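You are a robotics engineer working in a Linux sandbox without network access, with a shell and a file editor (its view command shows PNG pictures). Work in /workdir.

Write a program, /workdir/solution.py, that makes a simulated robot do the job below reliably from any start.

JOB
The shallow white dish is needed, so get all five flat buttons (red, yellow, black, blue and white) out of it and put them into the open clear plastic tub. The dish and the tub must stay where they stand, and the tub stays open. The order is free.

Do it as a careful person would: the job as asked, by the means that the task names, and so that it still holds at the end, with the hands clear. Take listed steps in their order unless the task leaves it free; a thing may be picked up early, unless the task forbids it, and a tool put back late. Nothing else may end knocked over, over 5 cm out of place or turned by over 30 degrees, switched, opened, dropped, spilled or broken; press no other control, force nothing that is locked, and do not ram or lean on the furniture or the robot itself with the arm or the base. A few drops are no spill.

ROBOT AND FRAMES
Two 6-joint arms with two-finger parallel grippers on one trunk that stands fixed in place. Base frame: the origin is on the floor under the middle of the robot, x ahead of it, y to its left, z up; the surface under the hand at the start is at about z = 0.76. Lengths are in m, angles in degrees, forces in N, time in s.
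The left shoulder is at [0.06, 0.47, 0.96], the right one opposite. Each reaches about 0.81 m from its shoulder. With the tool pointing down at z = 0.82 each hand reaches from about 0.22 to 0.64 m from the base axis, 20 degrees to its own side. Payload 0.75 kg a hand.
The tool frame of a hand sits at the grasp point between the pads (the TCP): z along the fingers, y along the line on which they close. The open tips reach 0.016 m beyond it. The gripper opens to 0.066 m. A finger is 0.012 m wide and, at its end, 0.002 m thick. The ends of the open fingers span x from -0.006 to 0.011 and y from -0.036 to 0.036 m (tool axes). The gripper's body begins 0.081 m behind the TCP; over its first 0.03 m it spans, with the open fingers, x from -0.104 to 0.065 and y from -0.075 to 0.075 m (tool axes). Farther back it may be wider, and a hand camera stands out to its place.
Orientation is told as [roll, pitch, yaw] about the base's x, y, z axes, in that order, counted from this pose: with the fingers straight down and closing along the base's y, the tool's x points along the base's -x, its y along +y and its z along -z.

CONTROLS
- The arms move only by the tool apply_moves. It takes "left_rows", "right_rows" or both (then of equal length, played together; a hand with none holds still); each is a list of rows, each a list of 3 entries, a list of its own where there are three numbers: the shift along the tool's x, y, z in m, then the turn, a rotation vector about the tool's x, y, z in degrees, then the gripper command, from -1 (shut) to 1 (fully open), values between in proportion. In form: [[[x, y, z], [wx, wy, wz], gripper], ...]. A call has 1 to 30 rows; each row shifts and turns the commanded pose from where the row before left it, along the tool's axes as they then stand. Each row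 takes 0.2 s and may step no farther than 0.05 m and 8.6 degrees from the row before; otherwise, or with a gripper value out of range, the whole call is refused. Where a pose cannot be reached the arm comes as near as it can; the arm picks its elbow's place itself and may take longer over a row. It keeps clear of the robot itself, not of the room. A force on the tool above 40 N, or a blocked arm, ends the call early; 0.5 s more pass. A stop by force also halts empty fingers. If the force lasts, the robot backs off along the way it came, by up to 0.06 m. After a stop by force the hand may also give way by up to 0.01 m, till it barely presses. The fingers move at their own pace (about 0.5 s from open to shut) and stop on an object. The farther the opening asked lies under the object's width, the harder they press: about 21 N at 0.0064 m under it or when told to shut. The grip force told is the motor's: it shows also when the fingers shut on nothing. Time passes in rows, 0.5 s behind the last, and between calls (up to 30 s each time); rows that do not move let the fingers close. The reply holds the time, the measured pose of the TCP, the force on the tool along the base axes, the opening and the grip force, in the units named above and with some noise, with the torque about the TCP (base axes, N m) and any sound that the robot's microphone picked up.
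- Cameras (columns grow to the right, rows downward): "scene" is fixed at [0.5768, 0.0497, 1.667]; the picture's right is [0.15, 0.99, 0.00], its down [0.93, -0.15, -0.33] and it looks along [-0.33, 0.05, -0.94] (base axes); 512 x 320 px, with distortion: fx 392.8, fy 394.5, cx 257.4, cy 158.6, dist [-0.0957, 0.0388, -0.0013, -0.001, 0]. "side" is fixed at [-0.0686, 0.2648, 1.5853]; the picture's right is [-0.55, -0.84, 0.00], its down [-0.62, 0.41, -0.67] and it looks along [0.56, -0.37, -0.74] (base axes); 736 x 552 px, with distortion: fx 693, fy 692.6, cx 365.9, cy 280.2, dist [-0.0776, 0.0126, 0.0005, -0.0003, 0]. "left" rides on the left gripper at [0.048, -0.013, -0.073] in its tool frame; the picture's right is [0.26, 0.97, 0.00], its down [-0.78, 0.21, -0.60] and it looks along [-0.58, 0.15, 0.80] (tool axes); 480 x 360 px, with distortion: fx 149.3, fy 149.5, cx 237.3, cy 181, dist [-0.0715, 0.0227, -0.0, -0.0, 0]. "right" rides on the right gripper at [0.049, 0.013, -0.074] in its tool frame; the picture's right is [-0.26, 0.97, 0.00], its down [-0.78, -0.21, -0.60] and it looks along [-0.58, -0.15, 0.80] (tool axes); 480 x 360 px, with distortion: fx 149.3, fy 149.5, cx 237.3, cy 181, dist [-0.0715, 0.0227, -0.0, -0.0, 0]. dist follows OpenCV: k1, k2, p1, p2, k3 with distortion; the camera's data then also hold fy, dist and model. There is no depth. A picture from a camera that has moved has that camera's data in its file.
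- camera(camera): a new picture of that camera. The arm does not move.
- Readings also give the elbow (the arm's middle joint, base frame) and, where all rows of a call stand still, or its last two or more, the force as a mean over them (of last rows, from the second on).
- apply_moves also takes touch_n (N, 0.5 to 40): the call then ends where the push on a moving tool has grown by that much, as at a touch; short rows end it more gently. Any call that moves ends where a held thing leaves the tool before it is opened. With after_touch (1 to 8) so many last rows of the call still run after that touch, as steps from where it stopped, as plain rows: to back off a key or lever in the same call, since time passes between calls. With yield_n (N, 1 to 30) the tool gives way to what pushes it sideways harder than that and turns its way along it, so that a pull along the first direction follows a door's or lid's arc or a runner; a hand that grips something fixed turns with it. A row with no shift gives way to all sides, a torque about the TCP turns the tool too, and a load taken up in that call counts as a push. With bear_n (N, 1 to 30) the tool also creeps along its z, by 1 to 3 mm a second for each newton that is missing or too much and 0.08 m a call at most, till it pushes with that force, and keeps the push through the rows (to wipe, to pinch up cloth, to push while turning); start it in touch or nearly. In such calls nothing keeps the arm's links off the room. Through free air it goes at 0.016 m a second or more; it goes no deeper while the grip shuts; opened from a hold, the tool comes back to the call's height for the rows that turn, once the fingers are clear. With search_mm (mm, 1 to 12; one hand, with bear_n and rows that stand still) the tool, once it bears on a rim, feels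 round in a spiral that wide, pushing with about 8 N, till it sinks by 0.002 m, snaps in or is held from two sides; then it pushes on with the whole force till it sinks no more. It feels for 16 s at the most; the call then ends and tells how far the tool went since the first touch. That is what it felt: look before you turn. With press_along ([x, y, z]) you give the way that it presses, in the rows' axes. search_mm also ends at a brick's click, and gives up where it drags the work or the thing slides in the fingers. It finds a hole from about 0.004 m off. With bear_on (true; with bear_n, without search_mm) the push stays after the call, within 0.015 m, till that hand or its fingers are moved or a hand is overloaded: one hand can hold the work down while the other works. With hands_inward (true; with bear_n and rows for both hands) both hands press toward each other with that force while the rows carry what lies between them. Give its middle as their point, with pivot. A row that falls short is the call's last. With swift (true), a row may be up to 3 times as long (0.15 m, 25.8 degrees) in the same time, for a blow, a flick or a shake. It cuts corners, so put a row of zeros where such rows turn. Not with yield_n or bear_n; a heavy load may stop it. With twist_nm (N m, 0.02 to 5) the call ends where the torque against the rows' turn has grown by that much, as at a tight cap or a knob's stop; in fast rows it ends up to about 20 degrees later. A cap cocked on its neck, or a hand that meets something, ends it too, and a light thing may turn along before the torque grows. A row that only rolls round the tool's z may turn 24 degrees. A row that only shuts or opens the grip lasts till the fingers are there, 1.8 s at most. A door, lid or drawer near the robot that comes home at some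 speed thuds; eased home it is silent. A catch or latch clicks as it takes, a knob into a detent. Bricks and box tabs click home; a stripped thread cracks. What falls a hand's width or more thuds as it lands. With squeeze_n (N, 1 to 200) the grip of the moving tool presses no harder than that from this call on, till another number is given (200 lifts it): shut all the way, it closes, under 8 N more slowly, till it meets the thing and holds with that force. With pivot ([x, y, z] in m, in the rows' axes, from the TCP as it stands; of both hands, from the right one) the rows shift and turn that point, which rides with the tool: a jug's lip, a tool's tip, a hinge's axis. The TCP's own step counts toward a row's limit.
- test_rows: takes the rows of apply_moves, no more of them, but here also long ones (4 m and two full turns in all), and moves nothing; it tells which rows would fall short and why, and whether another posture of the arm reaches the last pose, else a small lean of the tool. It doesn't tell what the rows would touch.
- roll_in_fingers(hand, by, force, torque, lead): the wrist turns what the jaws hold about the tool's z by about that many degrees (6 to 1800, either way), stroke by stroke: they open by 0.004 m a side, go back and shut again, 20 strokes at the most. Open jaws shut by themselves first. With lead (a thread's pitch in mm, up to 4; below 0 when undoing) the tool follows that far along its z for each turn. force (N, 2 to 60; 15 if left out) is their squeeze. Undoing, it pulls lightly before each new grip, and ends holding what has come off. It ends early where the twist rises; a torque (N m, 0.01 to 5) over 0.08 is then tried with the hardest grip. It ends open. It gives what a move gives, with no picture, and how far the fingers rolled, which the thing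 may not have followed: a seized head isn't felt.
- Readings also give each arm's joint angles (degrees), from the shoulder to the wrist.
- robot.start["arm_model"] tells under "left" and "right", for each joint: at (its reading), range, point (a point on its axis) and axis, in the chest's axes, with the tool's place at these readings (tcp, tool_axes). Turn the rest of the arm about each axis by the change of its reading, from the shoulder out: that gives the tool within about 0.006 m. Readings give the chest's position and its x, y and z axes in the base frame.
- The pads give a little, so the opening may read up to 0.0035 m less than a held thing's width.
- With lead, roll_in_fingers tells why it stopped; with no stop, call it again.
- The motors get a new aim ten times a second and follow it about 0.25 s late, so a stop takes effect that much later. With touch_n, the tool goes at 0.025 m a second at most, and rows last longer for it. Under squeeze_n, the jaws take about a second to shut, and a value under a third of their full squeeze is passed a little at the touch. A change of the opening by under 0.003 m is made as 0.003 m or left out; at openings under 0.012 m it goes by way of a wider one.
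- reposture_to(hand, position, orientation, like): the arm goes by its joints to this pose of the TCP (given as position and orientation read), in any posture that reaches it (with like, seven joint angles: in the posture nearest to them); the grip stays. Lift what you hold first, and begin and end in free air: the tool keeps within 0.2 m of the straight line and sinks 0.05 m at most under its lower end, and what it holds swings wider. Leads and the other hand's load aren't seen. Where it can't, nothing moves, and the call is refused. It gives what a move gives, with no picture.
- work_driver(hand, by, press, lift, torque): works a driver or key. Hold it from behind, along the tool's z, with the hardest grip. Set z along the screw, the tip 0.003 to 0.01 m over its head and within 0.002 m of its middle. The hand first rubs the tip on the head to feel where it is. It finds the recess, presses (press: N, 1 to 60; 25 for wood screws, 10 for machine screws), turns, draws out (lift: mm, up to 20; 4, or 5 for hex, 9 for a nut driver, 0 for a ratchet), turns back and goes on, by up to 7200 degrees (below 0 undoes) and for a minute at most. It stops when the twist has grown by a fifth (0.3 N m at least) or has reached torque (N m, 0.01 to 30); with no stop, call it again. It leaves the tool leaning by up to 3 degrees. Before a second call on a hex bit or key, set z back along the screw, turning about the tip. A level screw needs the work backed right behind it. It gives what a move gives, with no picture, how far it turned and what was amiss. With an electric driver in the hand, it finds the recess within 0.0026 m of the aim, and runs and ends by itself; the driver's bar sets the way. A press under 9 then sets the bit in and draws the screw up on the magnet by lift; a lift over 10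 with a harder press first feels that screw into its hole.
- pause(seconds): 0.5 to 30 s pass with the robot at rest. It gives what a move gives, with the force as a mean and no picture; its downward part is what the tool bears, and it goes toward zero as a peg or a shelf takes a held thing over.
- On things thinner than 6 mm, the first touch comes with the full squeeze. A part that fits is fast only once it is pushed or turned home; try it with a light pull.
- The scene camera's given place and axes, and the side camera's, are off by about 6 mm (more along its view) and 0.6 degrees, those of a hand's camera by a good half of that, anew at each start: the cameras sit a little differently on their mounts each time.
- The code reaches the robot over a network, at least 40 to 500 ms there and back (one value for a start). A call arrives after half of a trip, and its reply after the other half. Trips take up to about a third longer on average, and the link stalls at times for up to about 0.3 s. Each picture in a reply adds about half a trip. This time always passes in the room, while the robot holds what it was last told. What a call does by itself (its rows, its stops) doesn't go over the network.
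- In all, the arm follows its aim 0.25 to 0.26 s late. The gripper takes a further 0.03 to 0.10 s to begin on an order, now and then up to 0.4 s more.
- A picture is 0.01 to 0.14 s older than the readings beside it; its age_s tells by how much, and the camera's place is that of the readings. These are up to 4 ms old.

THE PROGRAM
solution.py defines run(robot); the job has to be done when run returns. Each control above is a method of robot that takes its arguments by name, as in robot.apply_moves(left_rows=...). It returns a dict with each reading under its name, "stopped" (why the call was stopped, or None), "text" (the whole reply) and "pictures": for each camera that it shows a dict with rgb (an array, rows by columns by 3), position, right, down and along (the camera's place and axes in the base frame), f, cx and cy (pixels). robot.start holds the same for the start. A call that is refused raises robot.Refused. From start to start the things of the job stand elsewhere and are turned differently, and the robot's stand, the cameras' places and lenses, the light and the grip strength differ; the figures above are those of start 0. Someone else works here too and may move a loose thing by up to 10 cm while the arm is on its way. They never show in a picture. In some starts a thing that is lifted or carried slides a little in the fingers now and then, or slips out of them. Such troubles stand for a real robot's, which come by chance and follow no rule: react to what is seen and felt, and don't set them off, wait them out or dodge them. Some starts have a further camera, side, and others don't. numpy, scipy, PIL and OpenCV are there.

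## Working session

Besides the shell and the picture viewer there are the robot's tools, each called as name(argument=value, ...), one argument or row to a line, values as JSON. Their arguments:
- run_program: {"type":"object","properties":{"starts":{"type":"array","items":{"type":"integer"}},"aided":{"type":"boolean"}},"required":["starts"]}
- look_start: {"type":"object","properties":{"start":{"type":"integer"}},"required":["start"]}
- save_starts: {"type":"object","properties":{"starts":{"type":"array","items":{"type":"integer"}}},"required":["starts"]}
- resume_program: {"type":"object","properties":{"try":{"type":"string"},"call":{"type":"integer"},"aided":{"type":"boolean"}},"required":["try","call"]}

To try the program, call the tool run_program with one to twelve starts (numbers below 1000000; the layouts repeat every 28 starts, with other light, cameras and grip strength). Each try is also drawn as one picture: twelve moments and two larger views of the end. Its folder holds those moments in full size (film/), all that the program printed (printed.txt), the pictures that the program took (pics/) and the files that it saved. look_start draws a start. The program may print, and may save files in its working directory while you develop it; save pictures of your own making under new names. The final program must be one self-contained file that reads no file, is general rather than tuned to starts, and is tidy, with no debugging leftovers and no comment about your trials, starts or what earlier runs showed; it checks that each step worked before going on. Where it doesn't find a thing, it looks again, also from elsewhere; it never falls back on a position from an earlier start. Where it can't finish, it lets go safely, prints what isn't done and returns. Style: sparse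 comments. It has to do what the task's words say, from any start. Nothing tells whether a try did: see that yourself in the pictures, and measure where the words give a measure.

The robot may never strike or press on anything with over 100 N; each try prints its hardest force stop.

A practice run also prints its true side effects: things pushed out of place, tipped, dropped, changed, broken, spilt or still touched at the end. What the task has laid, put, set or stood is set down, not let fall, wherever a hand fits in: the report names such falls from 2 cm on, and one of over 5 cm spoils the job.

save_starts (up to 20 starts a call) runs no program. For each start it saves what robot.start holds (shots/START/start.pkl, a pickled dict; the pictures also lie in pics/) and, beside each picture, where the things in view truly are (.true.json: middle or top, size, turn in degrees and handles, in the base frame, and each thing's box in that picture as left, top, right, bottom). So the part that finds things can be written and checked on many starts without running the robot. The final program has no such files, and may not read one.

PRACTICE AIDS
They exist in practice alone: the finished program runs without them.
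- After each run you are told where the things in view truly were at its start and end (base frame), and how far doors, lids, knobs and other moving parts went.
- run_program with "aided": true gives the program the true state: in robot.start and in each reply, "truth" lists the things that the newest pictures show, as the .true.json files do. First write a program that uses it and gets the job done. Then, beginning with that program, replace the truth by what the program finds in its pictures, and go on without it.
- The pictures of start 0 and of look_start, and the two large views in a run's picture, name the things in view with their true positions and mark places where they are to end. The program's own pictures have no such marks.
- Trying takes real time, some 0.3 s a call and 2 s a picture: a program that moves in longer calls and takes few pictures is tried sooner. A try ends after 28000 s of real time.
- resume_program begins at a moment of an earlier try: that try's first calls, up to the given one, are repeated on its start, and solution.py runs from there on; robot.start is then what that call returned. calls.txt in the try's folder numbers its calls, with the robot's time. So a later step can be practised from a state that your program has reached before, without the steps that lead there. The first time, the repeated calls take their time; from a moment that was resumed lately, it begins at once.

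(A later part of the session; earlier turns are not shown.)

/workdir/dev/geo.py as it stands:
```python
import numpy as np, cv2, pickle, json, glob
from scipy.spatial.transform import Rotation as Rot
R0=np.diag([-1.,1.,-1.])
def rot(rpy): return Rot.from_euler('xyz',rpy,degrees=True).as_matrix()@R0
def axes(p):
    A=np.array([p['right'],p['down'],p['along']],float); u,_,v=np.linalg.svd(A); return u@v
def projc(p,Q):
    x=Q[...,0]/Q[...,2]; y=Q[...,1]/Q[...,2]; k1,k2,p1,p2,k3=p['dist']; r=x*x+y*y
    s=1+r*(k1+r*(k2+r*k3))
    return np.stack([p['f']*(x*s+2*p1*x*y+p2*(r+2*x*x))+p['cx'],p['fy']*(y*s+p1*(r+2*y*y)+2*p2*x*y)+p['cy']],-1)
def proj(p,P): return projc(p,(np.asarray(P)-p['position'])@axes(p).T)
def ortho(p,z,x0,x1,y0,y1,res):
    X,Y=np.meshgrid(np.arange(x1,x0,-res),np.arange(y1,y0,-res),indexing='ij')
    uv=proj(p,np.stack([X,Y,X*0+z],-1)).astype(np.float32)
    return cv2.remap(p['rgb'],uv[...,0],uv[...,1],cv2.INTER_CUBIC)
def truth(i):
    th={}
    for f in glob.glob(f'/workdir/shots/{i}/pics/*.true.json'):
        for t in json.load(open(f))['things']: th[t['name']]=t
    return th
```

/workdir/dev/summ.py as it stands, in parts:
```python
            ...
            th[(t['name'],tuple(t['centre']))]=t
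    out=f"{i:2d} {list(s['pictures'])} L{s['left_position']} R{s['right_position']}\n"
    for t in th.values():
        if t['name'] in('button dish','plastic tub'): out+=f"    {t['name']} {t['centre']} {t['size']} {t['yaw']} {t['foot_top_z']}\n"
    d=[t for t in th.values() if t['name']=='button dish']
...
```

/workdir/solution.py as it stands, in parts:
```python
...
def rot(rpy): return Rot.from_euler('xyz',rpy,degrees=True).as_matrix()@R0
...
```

View /workdir/dev/sheet0.png

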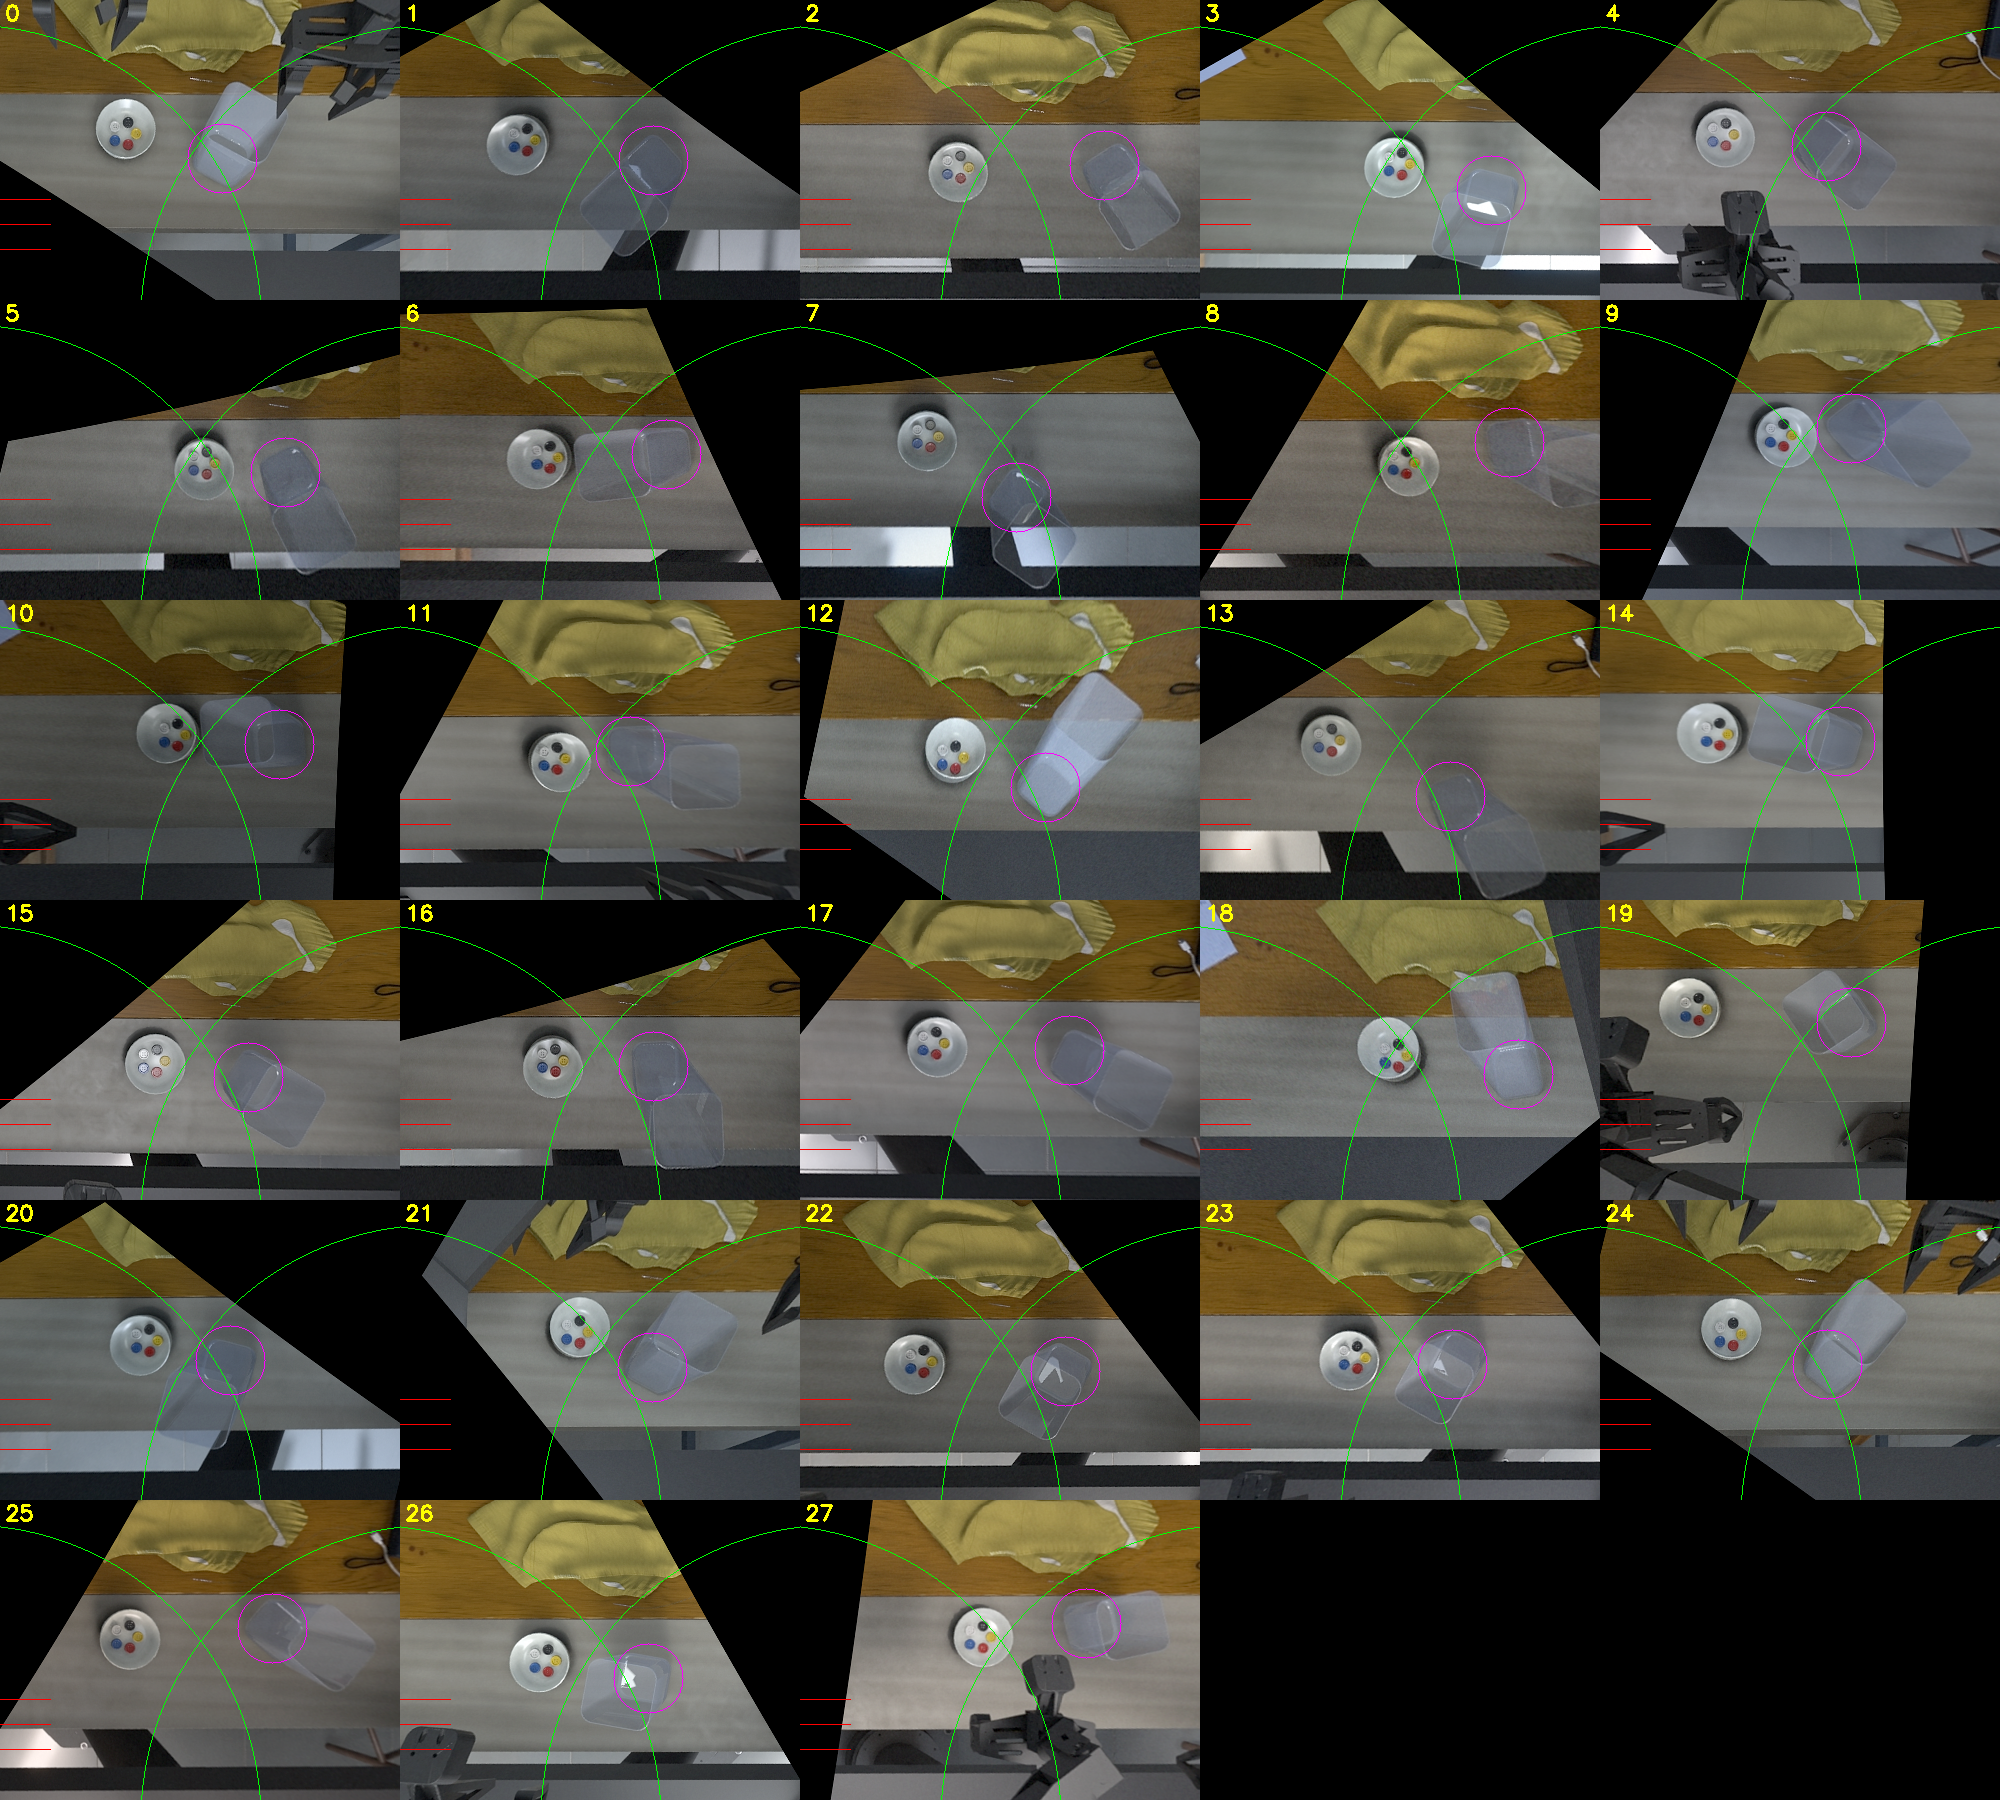

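```bash
cd /workdir/dev; cat > pnp.py <<'E'
from geo import *
from scipy.optimize import least_squares
from scipy import ndimage as ndi
def blobs(p):
    im=cv2.GaussianBlur(p['rgb'],(0,0),0.7).astype(np.float32); R,G,B=im[...,0],im[...,1],im[...,2]
    return im
def ring_score(img,r):
    gx=cv2.Sobel(img,cv2.CV_32F,1,0)/8; gy=cv2.Sobel(img,cv2.CV_32F,0,1)/8
    a=(gx*gx-gy*gy).sum(2); b=(2*gx*gy).sum(2); m=(gx*gx+gy*gy).sum(2)+3*0.006**2
    n=int(r+3); Y,X=np.mgrid[-n:n+1,-n:n+1]; d=np.hypot(X,Y)+1e-9
    w=np.exp(-0.5*((d-r)/0.8)**2); w/=w.sum()
    return cv2.filter2D(a/m,-1,(w*(X*X-Y*Y)/d/d).astype(np.float32))+cv2.filter2D(b/m,-1,(w*2*X*Y/d/d).astype(np.float32))
def circle(c,r,n=48):
    t=np.arange(n)*2*np.pi/n; return np.array(c)+r*np.stack([np.cos(t),np.sin(t),0*t],1)
def sample(img,uv):
    uv=uv.astype(np.float32); return cv2.remap(img,uv[...,0],uv[...,1],cv2.INTER_CUBIC)
def edges(L,uv,w,sign=0):
    t=np.roll(uv,-1,0)-np.roll(uv,1,0); n=np.stack([t[:,1],-t[:,0]],1); n/=np.linalg.norm(n,axis=1)[:,None]
    if ((uv-uv.mean(0))*n).sum()<0:n=-n
    s=np.arange(-w,w+.01,.25); pr=sample(L,uv[:,None]+s[None,:,None]*n[:,None])
    g=np.gradient(pr,axis=1); g=np.linalg.norm(g,axis=2) if sign==0 else g.mean(2)*sign
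    k=g.argmax(1); return uv+s[k][:,None]*n,n,g.max(1)
def posed(p,x):
    q=dict(p); A=axes(p)@Rot.from_rotvec(x[:3]).as_matrix().T
    q['right'],q['down'],q['along']=A; q['position']=p['position']+x[3:6]; return q
def solve(p,D):
    ang=np.radians(-90+72*np.arange(5)); BT=np.stack([D[0]+.0232*np.cos(ang),D[1]+.0232*np.sin(ang),ang*0+.767],1)
    res=0.001; o=ortho(p,0.767,D[0]-.1,D[0]+.1,D[1]-.1,D[1]+.1,res).astype(np.float32)
    o=cv2.GaussianBlur(np.log(o+8),(0,0),0.7)
    S=np.max([ring_score(o,r) for r in(10,11,12)],0)
    pk=np.argwhere((S==ndi.maximum_filter(S,15))&(S>0.5)); P=np.stack([D[0]+.1-pk[:,0]*res,D[1]+.1-pk[:,1]*res,pk[:,0]*0+.767],1)
    if len(P)<4: return None
    best=None
    for a in P:
        for b in BT:
            d=np.linalg.norm(P[None]-(a-b)-BT[:,None],axis=2); c=np.minimum(d.min(1),.006).sum()
            if best is None or c<best[0]: best=(c,d.argmin(1),d.min(1)<.005)
    ok=best[2]
    if ok.sum()<4: return None
    uv=proj(p,P[best[1]][ok]); BT=BT[ok]
    x=least_squares(lambda x:np.r_[(proj(posed(p,x),BT)-uv).ravel(),x[:3]*10,x[3:]*50],np.zeros(6)).x
    img=p['rgb'].astype(np.float32); L=cv2.GaussianBlur(np.log(img+8),(0,0),0.6)
    for w in(5,3,2):
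        q=posed(p,x); Ps=[];E=[];N=[];G=[]
        for b in BT:
            C=circle(b,.0107,24); e,n,g=edges(L,proj(q,C),2); Ps.append(C);E.append(e);N.append(n)
        C=circle([D[0],D[1],.782],.0572,90); u=proj(q,C); e,n,g=edges(L,u,w,-1)
        inside=sample(img,(u-n*4)[None])[0].mean(1); k=(inside>0.6*np.median(inside))&(sample(img,(u+n*4)[None])[0].mean(1)>0.3*np.median(inside))
        Ps.append(C[k]);E.append(e[k]);N.append(n[k])
        Ps,E,N=map(np.vstack,(Ps,E,N))
        f=least_squares(lambda x:((proj(posed(p,x),Ps)-E)*N).sum(1),x,loss='cauchy',f_scale=.5,x_scale=[.01]*3+[.001]*3); x=f.x
    return x,np.median(abs(f.fun)),ok.sum(),E
if __name__=='__main__':
  for i in(0,1,8,19):
    d=pickle.load(open(f'/workdir/runs/004_start{i}/log.pkl','rb')); D=truth(i)['button dish']['centre']
    print(i)
    for e in d['log']:
        if e['tag']!='dish':continue
        p=e['pics']['left']; r=e['r']; o=solve(p,D)
        if o is None: print('  -');continue
        x=o[0]; tcp=np.array(r['left_position']); 
        dt=x[3:]+Rot.from_rotvec(x[:3]).apply(tcp-p['position'])-(tcp-p['position'])
        print('  ',np.round(tcp,3),r['left_orientation'],'\trot',np.round(np.degrees(x[:3]),1),'tcp',np.round(dt*1000,1),'%.2f'%o[1],o[2])
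E
python3 pnp.py
```

```text
0
   [0.459 0.153 0.95 ] [0.4, 0.3, 0.0] 	rot [ 2.6  0.4 -2.1] tcp [-4.2 -0.9  4.7] 0.43 5
   [0.462 0.15  0.886] [0.0, -0.2, 0.0] 	rot [ 2.  -0.3 -1.1] tcp [-5.9  0.9  6.3] 0.40 5
   [0.461 0.151 0.836] [0.1, -0.2, 0.1] 	rot [ 2.2  0.3 -1.1] tcp [-4.2  0.3  7. ] 0.42 5
   [0.461 0.151 0.834] [0.0, -0.2, 0.1] 	rot [ 2.6 -1.8 -1.8] tcp [-6.9 -0.3  7.7] 0.50 5
   [0.455 0.155 0.86 ] [1.9, 2.2, 0.1] 	rot [ 2.4 -0.5 -0.8] tcp [-5.1  0.1  6.6] 0.39 5
   [0.45  0.133 0.851] [0.1, 0.9, -44.4] 	rot [ 2.3 -1.  -0.5] tcp [-5.8  4.   6.8] 0.49 5
   [0.429 0.125 0.834] [-1.4, 1.5, -89.8] 	rot [ 2.6 -1.8 -0.3] tcp [-4.1  5.7  7. ] 0.45 5
   [0.447 0.131 0.848] [0.2, 0.8, -45.3] 	rot [ 2.1 -0.8 -0.6] tcp [-5.8  4.2  6.7] 0.47 5
   [0.458 0.152 0.842] [0.9, 1.1, -0.5] 	rot [ 3.1 -0.7 -1.5] tcp [-5.3 -0.9  6.9] 0.43 5
   [0.448 0.173 0.835] [2.1, 0.3, 44.6] 	rot [ 2.4 -1.1 -1.4] tcp [-3.  -1.9  7.2] 0.47 5
   [0.459 0.154 0.851] [0.2, 0.2, 0.7] 	rot [ 2.6 -1.  -0.9] tcp [-6.1 -0.3  7.2] 0.38 5
   [0.475 0.202 0.89 ] [1.4, 2.2, 0.3] 	rot [ 5.   2.2 -0.6] tcp [-1.  -7.3  8.6] 0.48 5
   [0.479 0.103 0.91 ] [0.3, 0.3, 0.3] 	rot [ 1.4 -0.3 -1.4] tcp [-7.3  3.1  6.8] 0.43 5
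   [0.508 0.151 0.895] [1.3, 1.8, 0.0] 	rot [-2.   4.2  1.5] tcp [ 2.9 12.4  1.6] 0.47 5
   [0.43  0.153 0.896] [1.6, 1.8, 0.0] 	rot [ 1.6  0.2 -1.7] tcp [-3.1  2.7  5.4] 0.41 5
   [0.458 0.154 0.911] [10.2, 0.4, 0.0] 	rot [ 2.4  0.4 -1.4] tcp [-3.7 -1.2  6. ] 0.30 5
   [0.458 0.152 0.895] [-8.4, 1.5, 0.1] 	rot [ 2.9  0.2 -1.2] tcp [-5.6 -0.5  5.1] 0.37 5
   [0.458 0.153 0.911] [0.2, 10.1, 0.2] 	rot [ 2.1 -2.3 -1.4] tcp [-10.4   1.2   7.4] 0.42 5
   [0.459 0.152 0.895] [1.4, -7.9, -0.2] 	rot [ 3.6 -0.7 -0.6] tcp [-7.1 -2.5  5. ] 0.44 5
1
   [0.458 0.153 0.95 ] [0.2, 0.3, -0.1] 	rot [-1.2  0.4  3. ] tcp [-3.1 -3.8 -3.8] 0.29 5
   [0.461 0.151 0.885] [-0.1, -0.1, -0.1] 	rot [-1.9 -1.1  4.5] tcp [-3.9  0.3 -1.9] 0.34 5
   [0.461 0.151 0.834] [-0.1, -0.1, -0.1] 	rot [-3.   0.5  4.7] tcp [ 0.9  3.4 -1.8] 0.46 5
   [0.46  0.152 0.832] [0.1, 0.2, -0.1] 	rot [-2.9 -0.4  4.9] tcp [ 0.1  3.1 -1.2] 0.44 5
   [0.456 0.154 0.858] [1.8, 2.3, -0.1] 	rot [-2.  -0.3  3.7] tcp [-1.2  1.4 -1.6] 0.47 5
   [0.45  0.13  0.852] [-0.1, 0.5, -44.6] 	rot [-2.1  0.3  4.8] tcp [ 0.5 -0.9 -2.1] 0.47 5
   [0.428 0.123 0.836] [-1.5, 1.5, -89.7] 	rot [-1.4  1.7  5.3] tcp [ 1.1 -3.8 -2.6] 0.49 5
   [0.448 0.13  0.85 ] [0.0, 0.8, -45.6] 	rot [-2.2  1.1  4.7] tcp [ 1.5 -0.8 -2.7] 0.40 5
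   [0.458 0.15  0.842] [0.9, 1.1, -0.5] 	rot [-2.7  0.1  4.3] tcp [ 0.   2.4 -1.7] 0.40 5
   [0.447 0.172 0.835] [2.2, 0.4, 44.4] 	rot [-2.5 -0.1  4.8] tcp [-2.4  3.9 -1.6] 0.45 5
   [0.458 0.152 0.851] [0.6, 0.6, 0.5] 	rot [-1.5 -0.1  4.4] tcp [-0.5  0.9 -1.7] 0.42 5
   [0.476 0.202 0.89 ] [1.7, 2.6, 0.1] 	rot [-1.9  3.2  4.7] tcp [ 5.6 -0.6 -3.1] 0.40 5
   [0.479 0.103 0.91 ] [0.5, 0.6, -0.1] 	rot [-4.   1.1  2.6] tcp [-1.7  6.  -1.5] 0.29 5
   [0.508 0.151 0.893] [1.4, 1.9, 0.1] 	rot [-6.   4.5  4.6] tcp [ 6.9 10.7 -7. ] 0.54 5
   [0.431 0.154 0.895] [1.5, 1.8, 0.0] 	rot [-3.1  1.6  4.3] tcp [ 1.6  3.4 -3.5] 0.41 5
   [0.459 0.152 0.91 ] [10.0, 0.5, 0.0] 	rot [-2.8 -0.3  3.3] tcp [-4.   2.9 -4.2] 0.37 5
   [0.458 0.151 0.894] [-8.4, 1.8, -0.1] 	rot [-0.4 -0.2  4.2] tcp [-1.4 -3.8 -1.3] 0.32 5
   [0.458 0.152 0.911] [0.0, 10.6, 0.0] 	rot [-1.9 -1.1  3.1] tcp [-5.4 -0.3 -1.7] 0.42 5
   [0.458 0.152 0.895] [1.2, -8.0, -0.5] 	rot [-2.4  0.8  3.9] tcp [-0.3  2.  -3.5] 0.29 5
8
   [0.407 0.016 0.954] [0.6, 0.5, -0.1] 	rot [ 3.8 -4.   2.3] tcp [-7.8 -2.6 -0.5] 0.43 5
   [0.405 0.018 0.865] [2.0, 1.5, -0.1] 	rot [ 3.9 -3.6  1.2] tcp [-2.9 -1.9  2.1] 0.42 5
   [0.406 0.017 0.831] [0.6, 0.5, -0.1] 	rot [ 3.6 -3.   0.9] tcp [-1.8 -0.9  3. ] 0.51 5
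   [0.406 0.017 0.83 ] [0.6, 0.6, -0.1] 	rot [ 4.1 -3.5  0.5] tcp [-2.3 -1.7  3.2] 0.46 5
   [0.404 0.018 0.864] [2.0, 1.7, -0.1] 	rot [ 4.4 -3.9  1.2] tcp [-3.  -3.   2.3] 0.43 5
   [ 0.397 -0.005  0.856] [0.1, 0.6, -44.8] 	rot [ 3.8 -4.5  1.5] tcp [-2.  -1.4  1.9] 0.47 5
   [ 0.375 -0.012  0.839] [-1.3, 1.8, -89.6] 	rot [ 2.1 -2.9  1.6] tcp [2.7 0.  2. ] 0.48 5
   [ 0.394 -0.007  0.855] [0.0, 0.6, -45.7] 	rot [ 3.8 -4.5  1.4] tcp [-2.1 -1.4  2.1] 0.46 5
   [0.402 0.017 0.834] [1.9, 1.5, -0.3] 	rot [ 3.5 -4.1  0.8] tcp [-2.7 -0.8  3. ] 0.54 5
   [0.393 0.037 0.837] [2.6, -0.1, 44.4] 	rot [ 3.3 -3.1  0.5] tcp [-2.6 -2.3  2.8] 0.52 5
   [0.406 0.016 0.855] [0.4, 0.5, 0.2] 	rot [ 3.5 -4.   1.1] tcp [-3.5 -1.3  2.3] 0.49 5
   [0.424 0.063 0.898] [1.4, 1.5, -0.1] 	rot [2.2 1.2 0.6] tcp [ 8.   0.6 -1.3] 0.34 4
   [0.425 0.016 0.913] [0.7, 0.7, -0.3] 	rot [ 5.  -7.1  2.3] tcp [-15.1  -5.    3.2] 0.45 5
   [0.453 0.064 0.898] [1.5, 1.6, -0.1] 	rot [1.5 0.1 1.2] tcp [ 4.1  2.2 -2.6] 0.59 4
   [0.374 0.066 0.9  ] [1.8, 1.5, -0.2] 	rot [ 3.3 -2.6  1. ] tcp [-0.1 -1.2  2.4] 0.45 4
   [0.402 0.064 0.916] [10.0, 0.4, 0.2] 	rot [ 5.6 -1.6  1.8] tcp [ 2.9 -8.6  6.3] 0.43 5
   [0.403 0.065 0.899] [-8.2, 1.6, 0.2] 	rot [ 3.  -1.5  1.2] tcp [-1.   0.8 -0.2] 0.39 5
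   [0.404 0.065 0.916] [0.2, 10.1, -0.3] 	rot [ 4.4 -2.3  1.2] tcp [ 0.3 -2.6  1.4] 0.30 4
   [0.404 0.066 0.9  ] [1.7, -8.3, -0.4] 	rot [2.9 1.1 0.5] tcp [ 7.9 -2.5  4.1] 0.42 5
19
   [0.509 0.202 0.948] [0.3, 0.5, -0.1] 	rot [-8.8  9.2 -5.1] tcp [29.  14.4 -7.6] 0.45 5
   [0.511 0.201 0.883] [0.1, 0.0, 0.0] 	rot [-2.4 -0.9 -3. ] tcp [-2.1 -4.1  2.7] 0.57 5
   [0.511 0.2   0.832] [0.0, 0.2, 0.0] 	rot [-2.5 -5.  -3.3] tcp [-6.5 -4.9  6.3] 0.64 5
   [0.51  0.201 0.831] [0.1, 0.3, 0.0] 	rot [-2.5 -3.7 -2.8] tcp [-4.5 -4.4  5.4] 0.56 5
   [0.505 0.204 0.859] [1.5, 2.4, 0.0] 	rot [-1.5 -3.9 -1.8] tcp [-6.2 -5.6  4.4] 0.51 5
   [0.501 0.18  0.852] [-0.1, 0.2, -44.8] 	rot [-0.5 -3.9 -2.4] tcp [-10.1  -6.6   3.4] 0.50 5
   [0.477 0.173 0.832] [-1.8, 1.4, -89.6] 	rot [-0.9 -1.8 -1.5] tcp [-8.2 -2.8  3.2] 0.46 5
   [0.497 0.181 0.849] [-0.1, 0.8, -45.5] 	rot [-1.2 -3.2 -2.2] tcp [-8.8 -5.   3.6] 0.57 5
   [0.508 0.2   0.845] [0.5, 0.7, -0.3] 	rot [-2.6 -4.1 -2.8] tcp [-5.9 -4.2  5.4] 0.45 5
   [0.496 0.223 0.833] [2.2, 0.7, 44.7] 	rot [-2.6 -3.2 -2. ] tcp [-0.3 -2.2  4.7] 0.50 5
   [0.506 0.203 0.847] [0.4, 0.5, 0.0] 	rot [-1.2 -3.8 -1.5] tcp [-5.5 -5.7  4.4] 0.50 5
   [0.524 0.251 0.888] [1.2, 2.5, -0.1] 	rot [-0.2  0.7 -2.2] tcp [ 2.  -9.6  3. ] 0.56 5
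   [0.528 0.152 0.908] [0.5, 0.8, -0.1] 	rot [-1.5 -0.4 -4.1] tcp [-3.8 -6.   1.5] 0.43 5
   [0.556 0.198 0.908] [0.5, 0.9, 0.0] 	rot [-5.   1.8 -1.4] tcp [ 3.9  4.4 -0.7] 0.61 5
   [0.477 0.202 0.894] [1.4, 2.1, -0.1] 	rot [-0.9  0.3 -4.8] tcp [ 1.1 -6.7  1.6] 0.47 5
   [0.508 0.202 0.907] [10.4, 0.7, -0.1] 	rot [-1.4 -0.3 -4. ] tcp [-2.5 -7.3  0.1] 0.50 5
   [0.507 0.201 0.893] [-8.7, 2.1, 0.0] 	rot [-1.6 -3.1 -4.2] tcp [-5.5 -5.5  4. ] 0.51 5
   [0.508 0.202 0.908] [0.3, 10.9, 0.1] 	rot [-0. -0. -4.] tcp [  0.7 -11.1   0.1] 0.47 5
   [0.508 0.202 0.894] [1.2, -7.7, -0.3] 	rot [-0.6 -4.4 -1.6] tcp [-10.3  -6.1   3.4] 0.47 5
```

```bash
cd /workdir/dev; cat > ba.py <<'E'
from pnp import *
import os
def fitc(L,q,b):
    v=np.array([b[0],b[1],.011])
    for w in(2.5,1.5):
        C=circle([v[0],v[1],.766],v[2],32); e,n,g=edges(L,proj(q,C),w)
        f=least_squares(lambda v:((proj(q,circle([v[0],v[1],.766],v[2],32))-e)*n).sum(1),v,loss='cauchy',f_scale=.3,x_scale=.001); v=f.x
    return proj(q,[v[0],v[1],.766]),v[2],np.percentile(abs(f.fun),80)
def chain(m,q):
    R=np.eye(3);t=np.zeros(3);out=[]
    for j in range(7):
        if j==2:continue
        a=np.array(m['axis'][j]);p=np.array(m['point'][j])+[0,0,.96]
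        out.append((R@a,R@p+t)); Rj=Rot.from_rotvec(a*np.radians(q[j]-m['at'][j])).as_matrix()
        t=t+R@(p-Rj@p); R=R@Rj
    return out,R@(np.array(m['tcp'])+[0,0,.96])+t
def obs(i,run='004'):
    f=f'obs{run}_{i}.pkl'
    if os.path.exists(f): return pickle.load(open(f,'rb'))
    d=pickle.load(open(f'/workdir/runs/{run}_start{i}/log.pkl','rb')); D=truth(i)['button dish']['centre']
    ang=np.radians(-90+72*np.arange(5)); BT=np.stack([D[0]+.0232*np.cos(ang),D[1]+.0232*np.sin(ang),ang*0+.766],1)
    O=[]
    for e in d['log']:
        if e['tag']!='dish':continue
        p=e['pics']['left']; r=e['r']; o=solve(p,D)
        if o is None: continue
        q=posed(p,o[0]); L=cv2.GaussianBlur(np.log(p['rgb'].astype(np.float32)+8),(0,0),0.6)
        F=[fitc(L,q,b) for b in BT]
        ax,tcp=chain(d['start']['arm_model']['left'],r['left_joint angles'])
        O.append(dict(p={k:v for k,v in p.items() if k!='rgb'},r=r,uv=np.array([f[0] for f in F]),rad=np.array([f[1] for f in F]),ok=np.array([f[2]<.6 and abs(f[1]-.011)<.0012 for f in F]),ax=ax,fk=tcp))
    pickle.dump((O,BT),open(f,'wb')); return O,BT
def model(name,x,o):
    p=o['p']; r=o['r']; tcp=np.array(r['left_position']); R=rot(r['left_orientation'])
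    c=p['position']+R@x[:3]; A=axes(p)@Rot.from_rotvec(R@x[3:6]).as_matrix().T
    if name=='base': w=x[6:9]; t=x[9:12]
    elif name=='tool': w=R@x[6:9]; t=x[9:12]
    else:
        w=sum(a*v for (a,_),v in zip(o['ax'],x[6:12])); t=sum(np.cross(a,tcp-pt)*v for (a,pt),v in zip(o['ax'],x[6:12]))+x[12:15]
    W=Rot.from_rotvec(w).as_matrix(); q=dict(p); q['position']=tcp+t+W@(c-tcp); q['right'],q['down'],q['along']=A@W.T
    return q,w,t
if __name__=='__main__':
  np.set_printoptions(suppress=True,precision=2,linewidth=170)
  for i in(0,1,8,19):
    O,BT=obs(i); print(i,'fk err',np.abs([o['fk']-o['r']['left_position'] for o in O]).max(0)*1000,'rad',np.median([o['rad'] for o in O],0)*1000, sum(o['ok'].sum() for o in O))
    for name in('base','tool','joint'):
        def res(x):
            B=BT+np.c_[x[15:].reshape(5,2),np.zeros(5)]
            return np.r_[np.concatenate([(proj(model(name,x,o)[0],B)-o['uv'])[o['ok']].ravel() for o in O]),x[:3]/.004*.3,x[3:6]/.005*.3,x[6:15]/.05*.3,x[15:]/.0005*.3]
        f=least_squares(res,np.zeros(25),loss='soft_l1',f_scale=.5,x_scale=.01); x=f.x
        _,w,t=model(name,x,O[2])
        print('  ',name,'rms %.2f'%np.sqrt(np.mean(f.fun[:-25]**2)),'cam',x[:3]*1000,np.degrees(x[3:6]),'w',np.degrees(w),'t',t*1000,np.degrees(x[6:12]) if name=='joint' else '',x[12:15]*1000)
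E
python3 ba.py
```

```text
0 fk err [0.62 0.46 0.57] rad [ 9.29  9.6  10.15  9.75  9.62] 22
   base rms 0.25 cam [ 3.95 -2.15 -5.91] [ 0.04  0.06 -0.51] w [ 2.29  0.67 -0.7 ] t [0.09 2.41 3.3 ]  [-0.  0.  0.]
   tool rms 0.30 cam [ 3.49 -4.7  -5.78] [0.   0.   0.01] w [2.26 0.59 0.24] t [-0.78  5.57  3.39]  [-0. -0.  0.]
   joint rms 0.13 cam [ 3.68 -2.02 -8.82] [-0.02  0.04  0.  ] w [ 1.67  0.49 -0.69] t [-0.47  3.34 -0.64] [ 0.45 -0.46 -0.3  -1.09  2.19  0.18] [ 3.73  0.67 -6.19]
1 fk err [0.44 0.77 0.54] rad [ 9.47  9.91 10.11  9.9  10.22] 33
   base rms 0.35 cam [-2.96  1.09  1.26] [-0.22 -0.09  0.33] w [-3.33  2.56  5.22] t [0.09 1.89 0.55]  [-0.  0. -0.]
   tool rms 0.64 cam [-6.72  4.56  0.59] [ 0.   -0.01 -0.04] w [-3.27  2.48  3.58] t [-3.29 -2.36  0.39]  [ 0. -0.  0.]
   joint rms 0.20 cam [-2.87  1.44  1.65] [-0.19 -0.18 -0.03] w [-2.83  2.35  4.88] t [-0.09  0.8   1.03] [-0.76  0.27 -0.15  4.   -0.04  2.52] [3.32 5.72 2.7 ]
8 fk err [0.44 0.48 0.51] rad [ 9.59  9.85 10.15  9.82 10.05] 24
   base rms 0.33 cam [ 0.33 -0.59 -2.12] [-0.07  0.04 -3.91] w [ 2.11 -2.06 -1.99] t [ 0.39 -1.3   0.15]  [-0.  0.  0.]
   tool rms 0.40 cam [ 2.89  0.94 -5.72] [-0.03 -0.02 -0.04] w [ 2.18 -1.23  3.17] t [ 2.77  1.31 -2.96]  [ 0. -0.  0.]
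   joint rms 0.18 cam [ 1.67  2.26 -3.39] [-0.13 -0.14 -0.04] w [ 1.74 -2.27  1.01] t [ 0.51 -1.02 -1.75] [ 1.2  -0.26 -0.18 -2.86  0.44  2.75] [ 2.25  0.14 -5.24]
19 fk err [0.43 0.62 0.51] rad [ 9.1   9.41 10.34  9.65  9.58] 8
   base rms 0.30 cam [-0.88 -3.92 -6.63] [ 0.03 -0.03  0.29] w [-1.61 -0.08 -0.21] t [-0.5  -1.21 -1.69]  [ 0. -0.  0.]
   tool rms 0.21 cam [-0.98 -3.03 -7.54] [ 0.03 -0.03  0.03] w [-1.33 -0.19 -1.93] t [-1.12 -2.93 -3.11]  [-0.  0. -0.]
   joint rms 0.15 cam [-0.69 -4.56 -5.38] [-0.03 -0.09  0.03] w [-1.35 -0.24 -1.1 ] t [-0.98 -1.54  0.59] [ 0.01 -0.2   0.4   1.11 -1.1  -1.49] [-0.87  2.74  0.7 ]
```

```bash
cd /workdir/dev; python3 - <<'E'
from pnp import *
rows=[]
for i in(0,1,8,19):
    d=pickle.load(open(f'/workdir/runs/004_start{i}/log.pkl','rb')); D=truth(i)['button dish']['centre']
    es=[e for e in d['log'] if e['tag']=='dish']; ims=[]
    for k in(0,1,2,6,13):
        p=es[k]['pics']['left']; o=solve(p,D); q=posed(p,o[0]) if o else p
        ims.append(ortho(q,.767,D[0]-.06,D[0]+.06,D[1]-.06,D[1]+.06,.0003)[:400,:400,::-1])
    rows.append(np.hstack(ims))
cv2.imwrite('z.png',np.vstack(rows))
E
```

```text
(no output)
```

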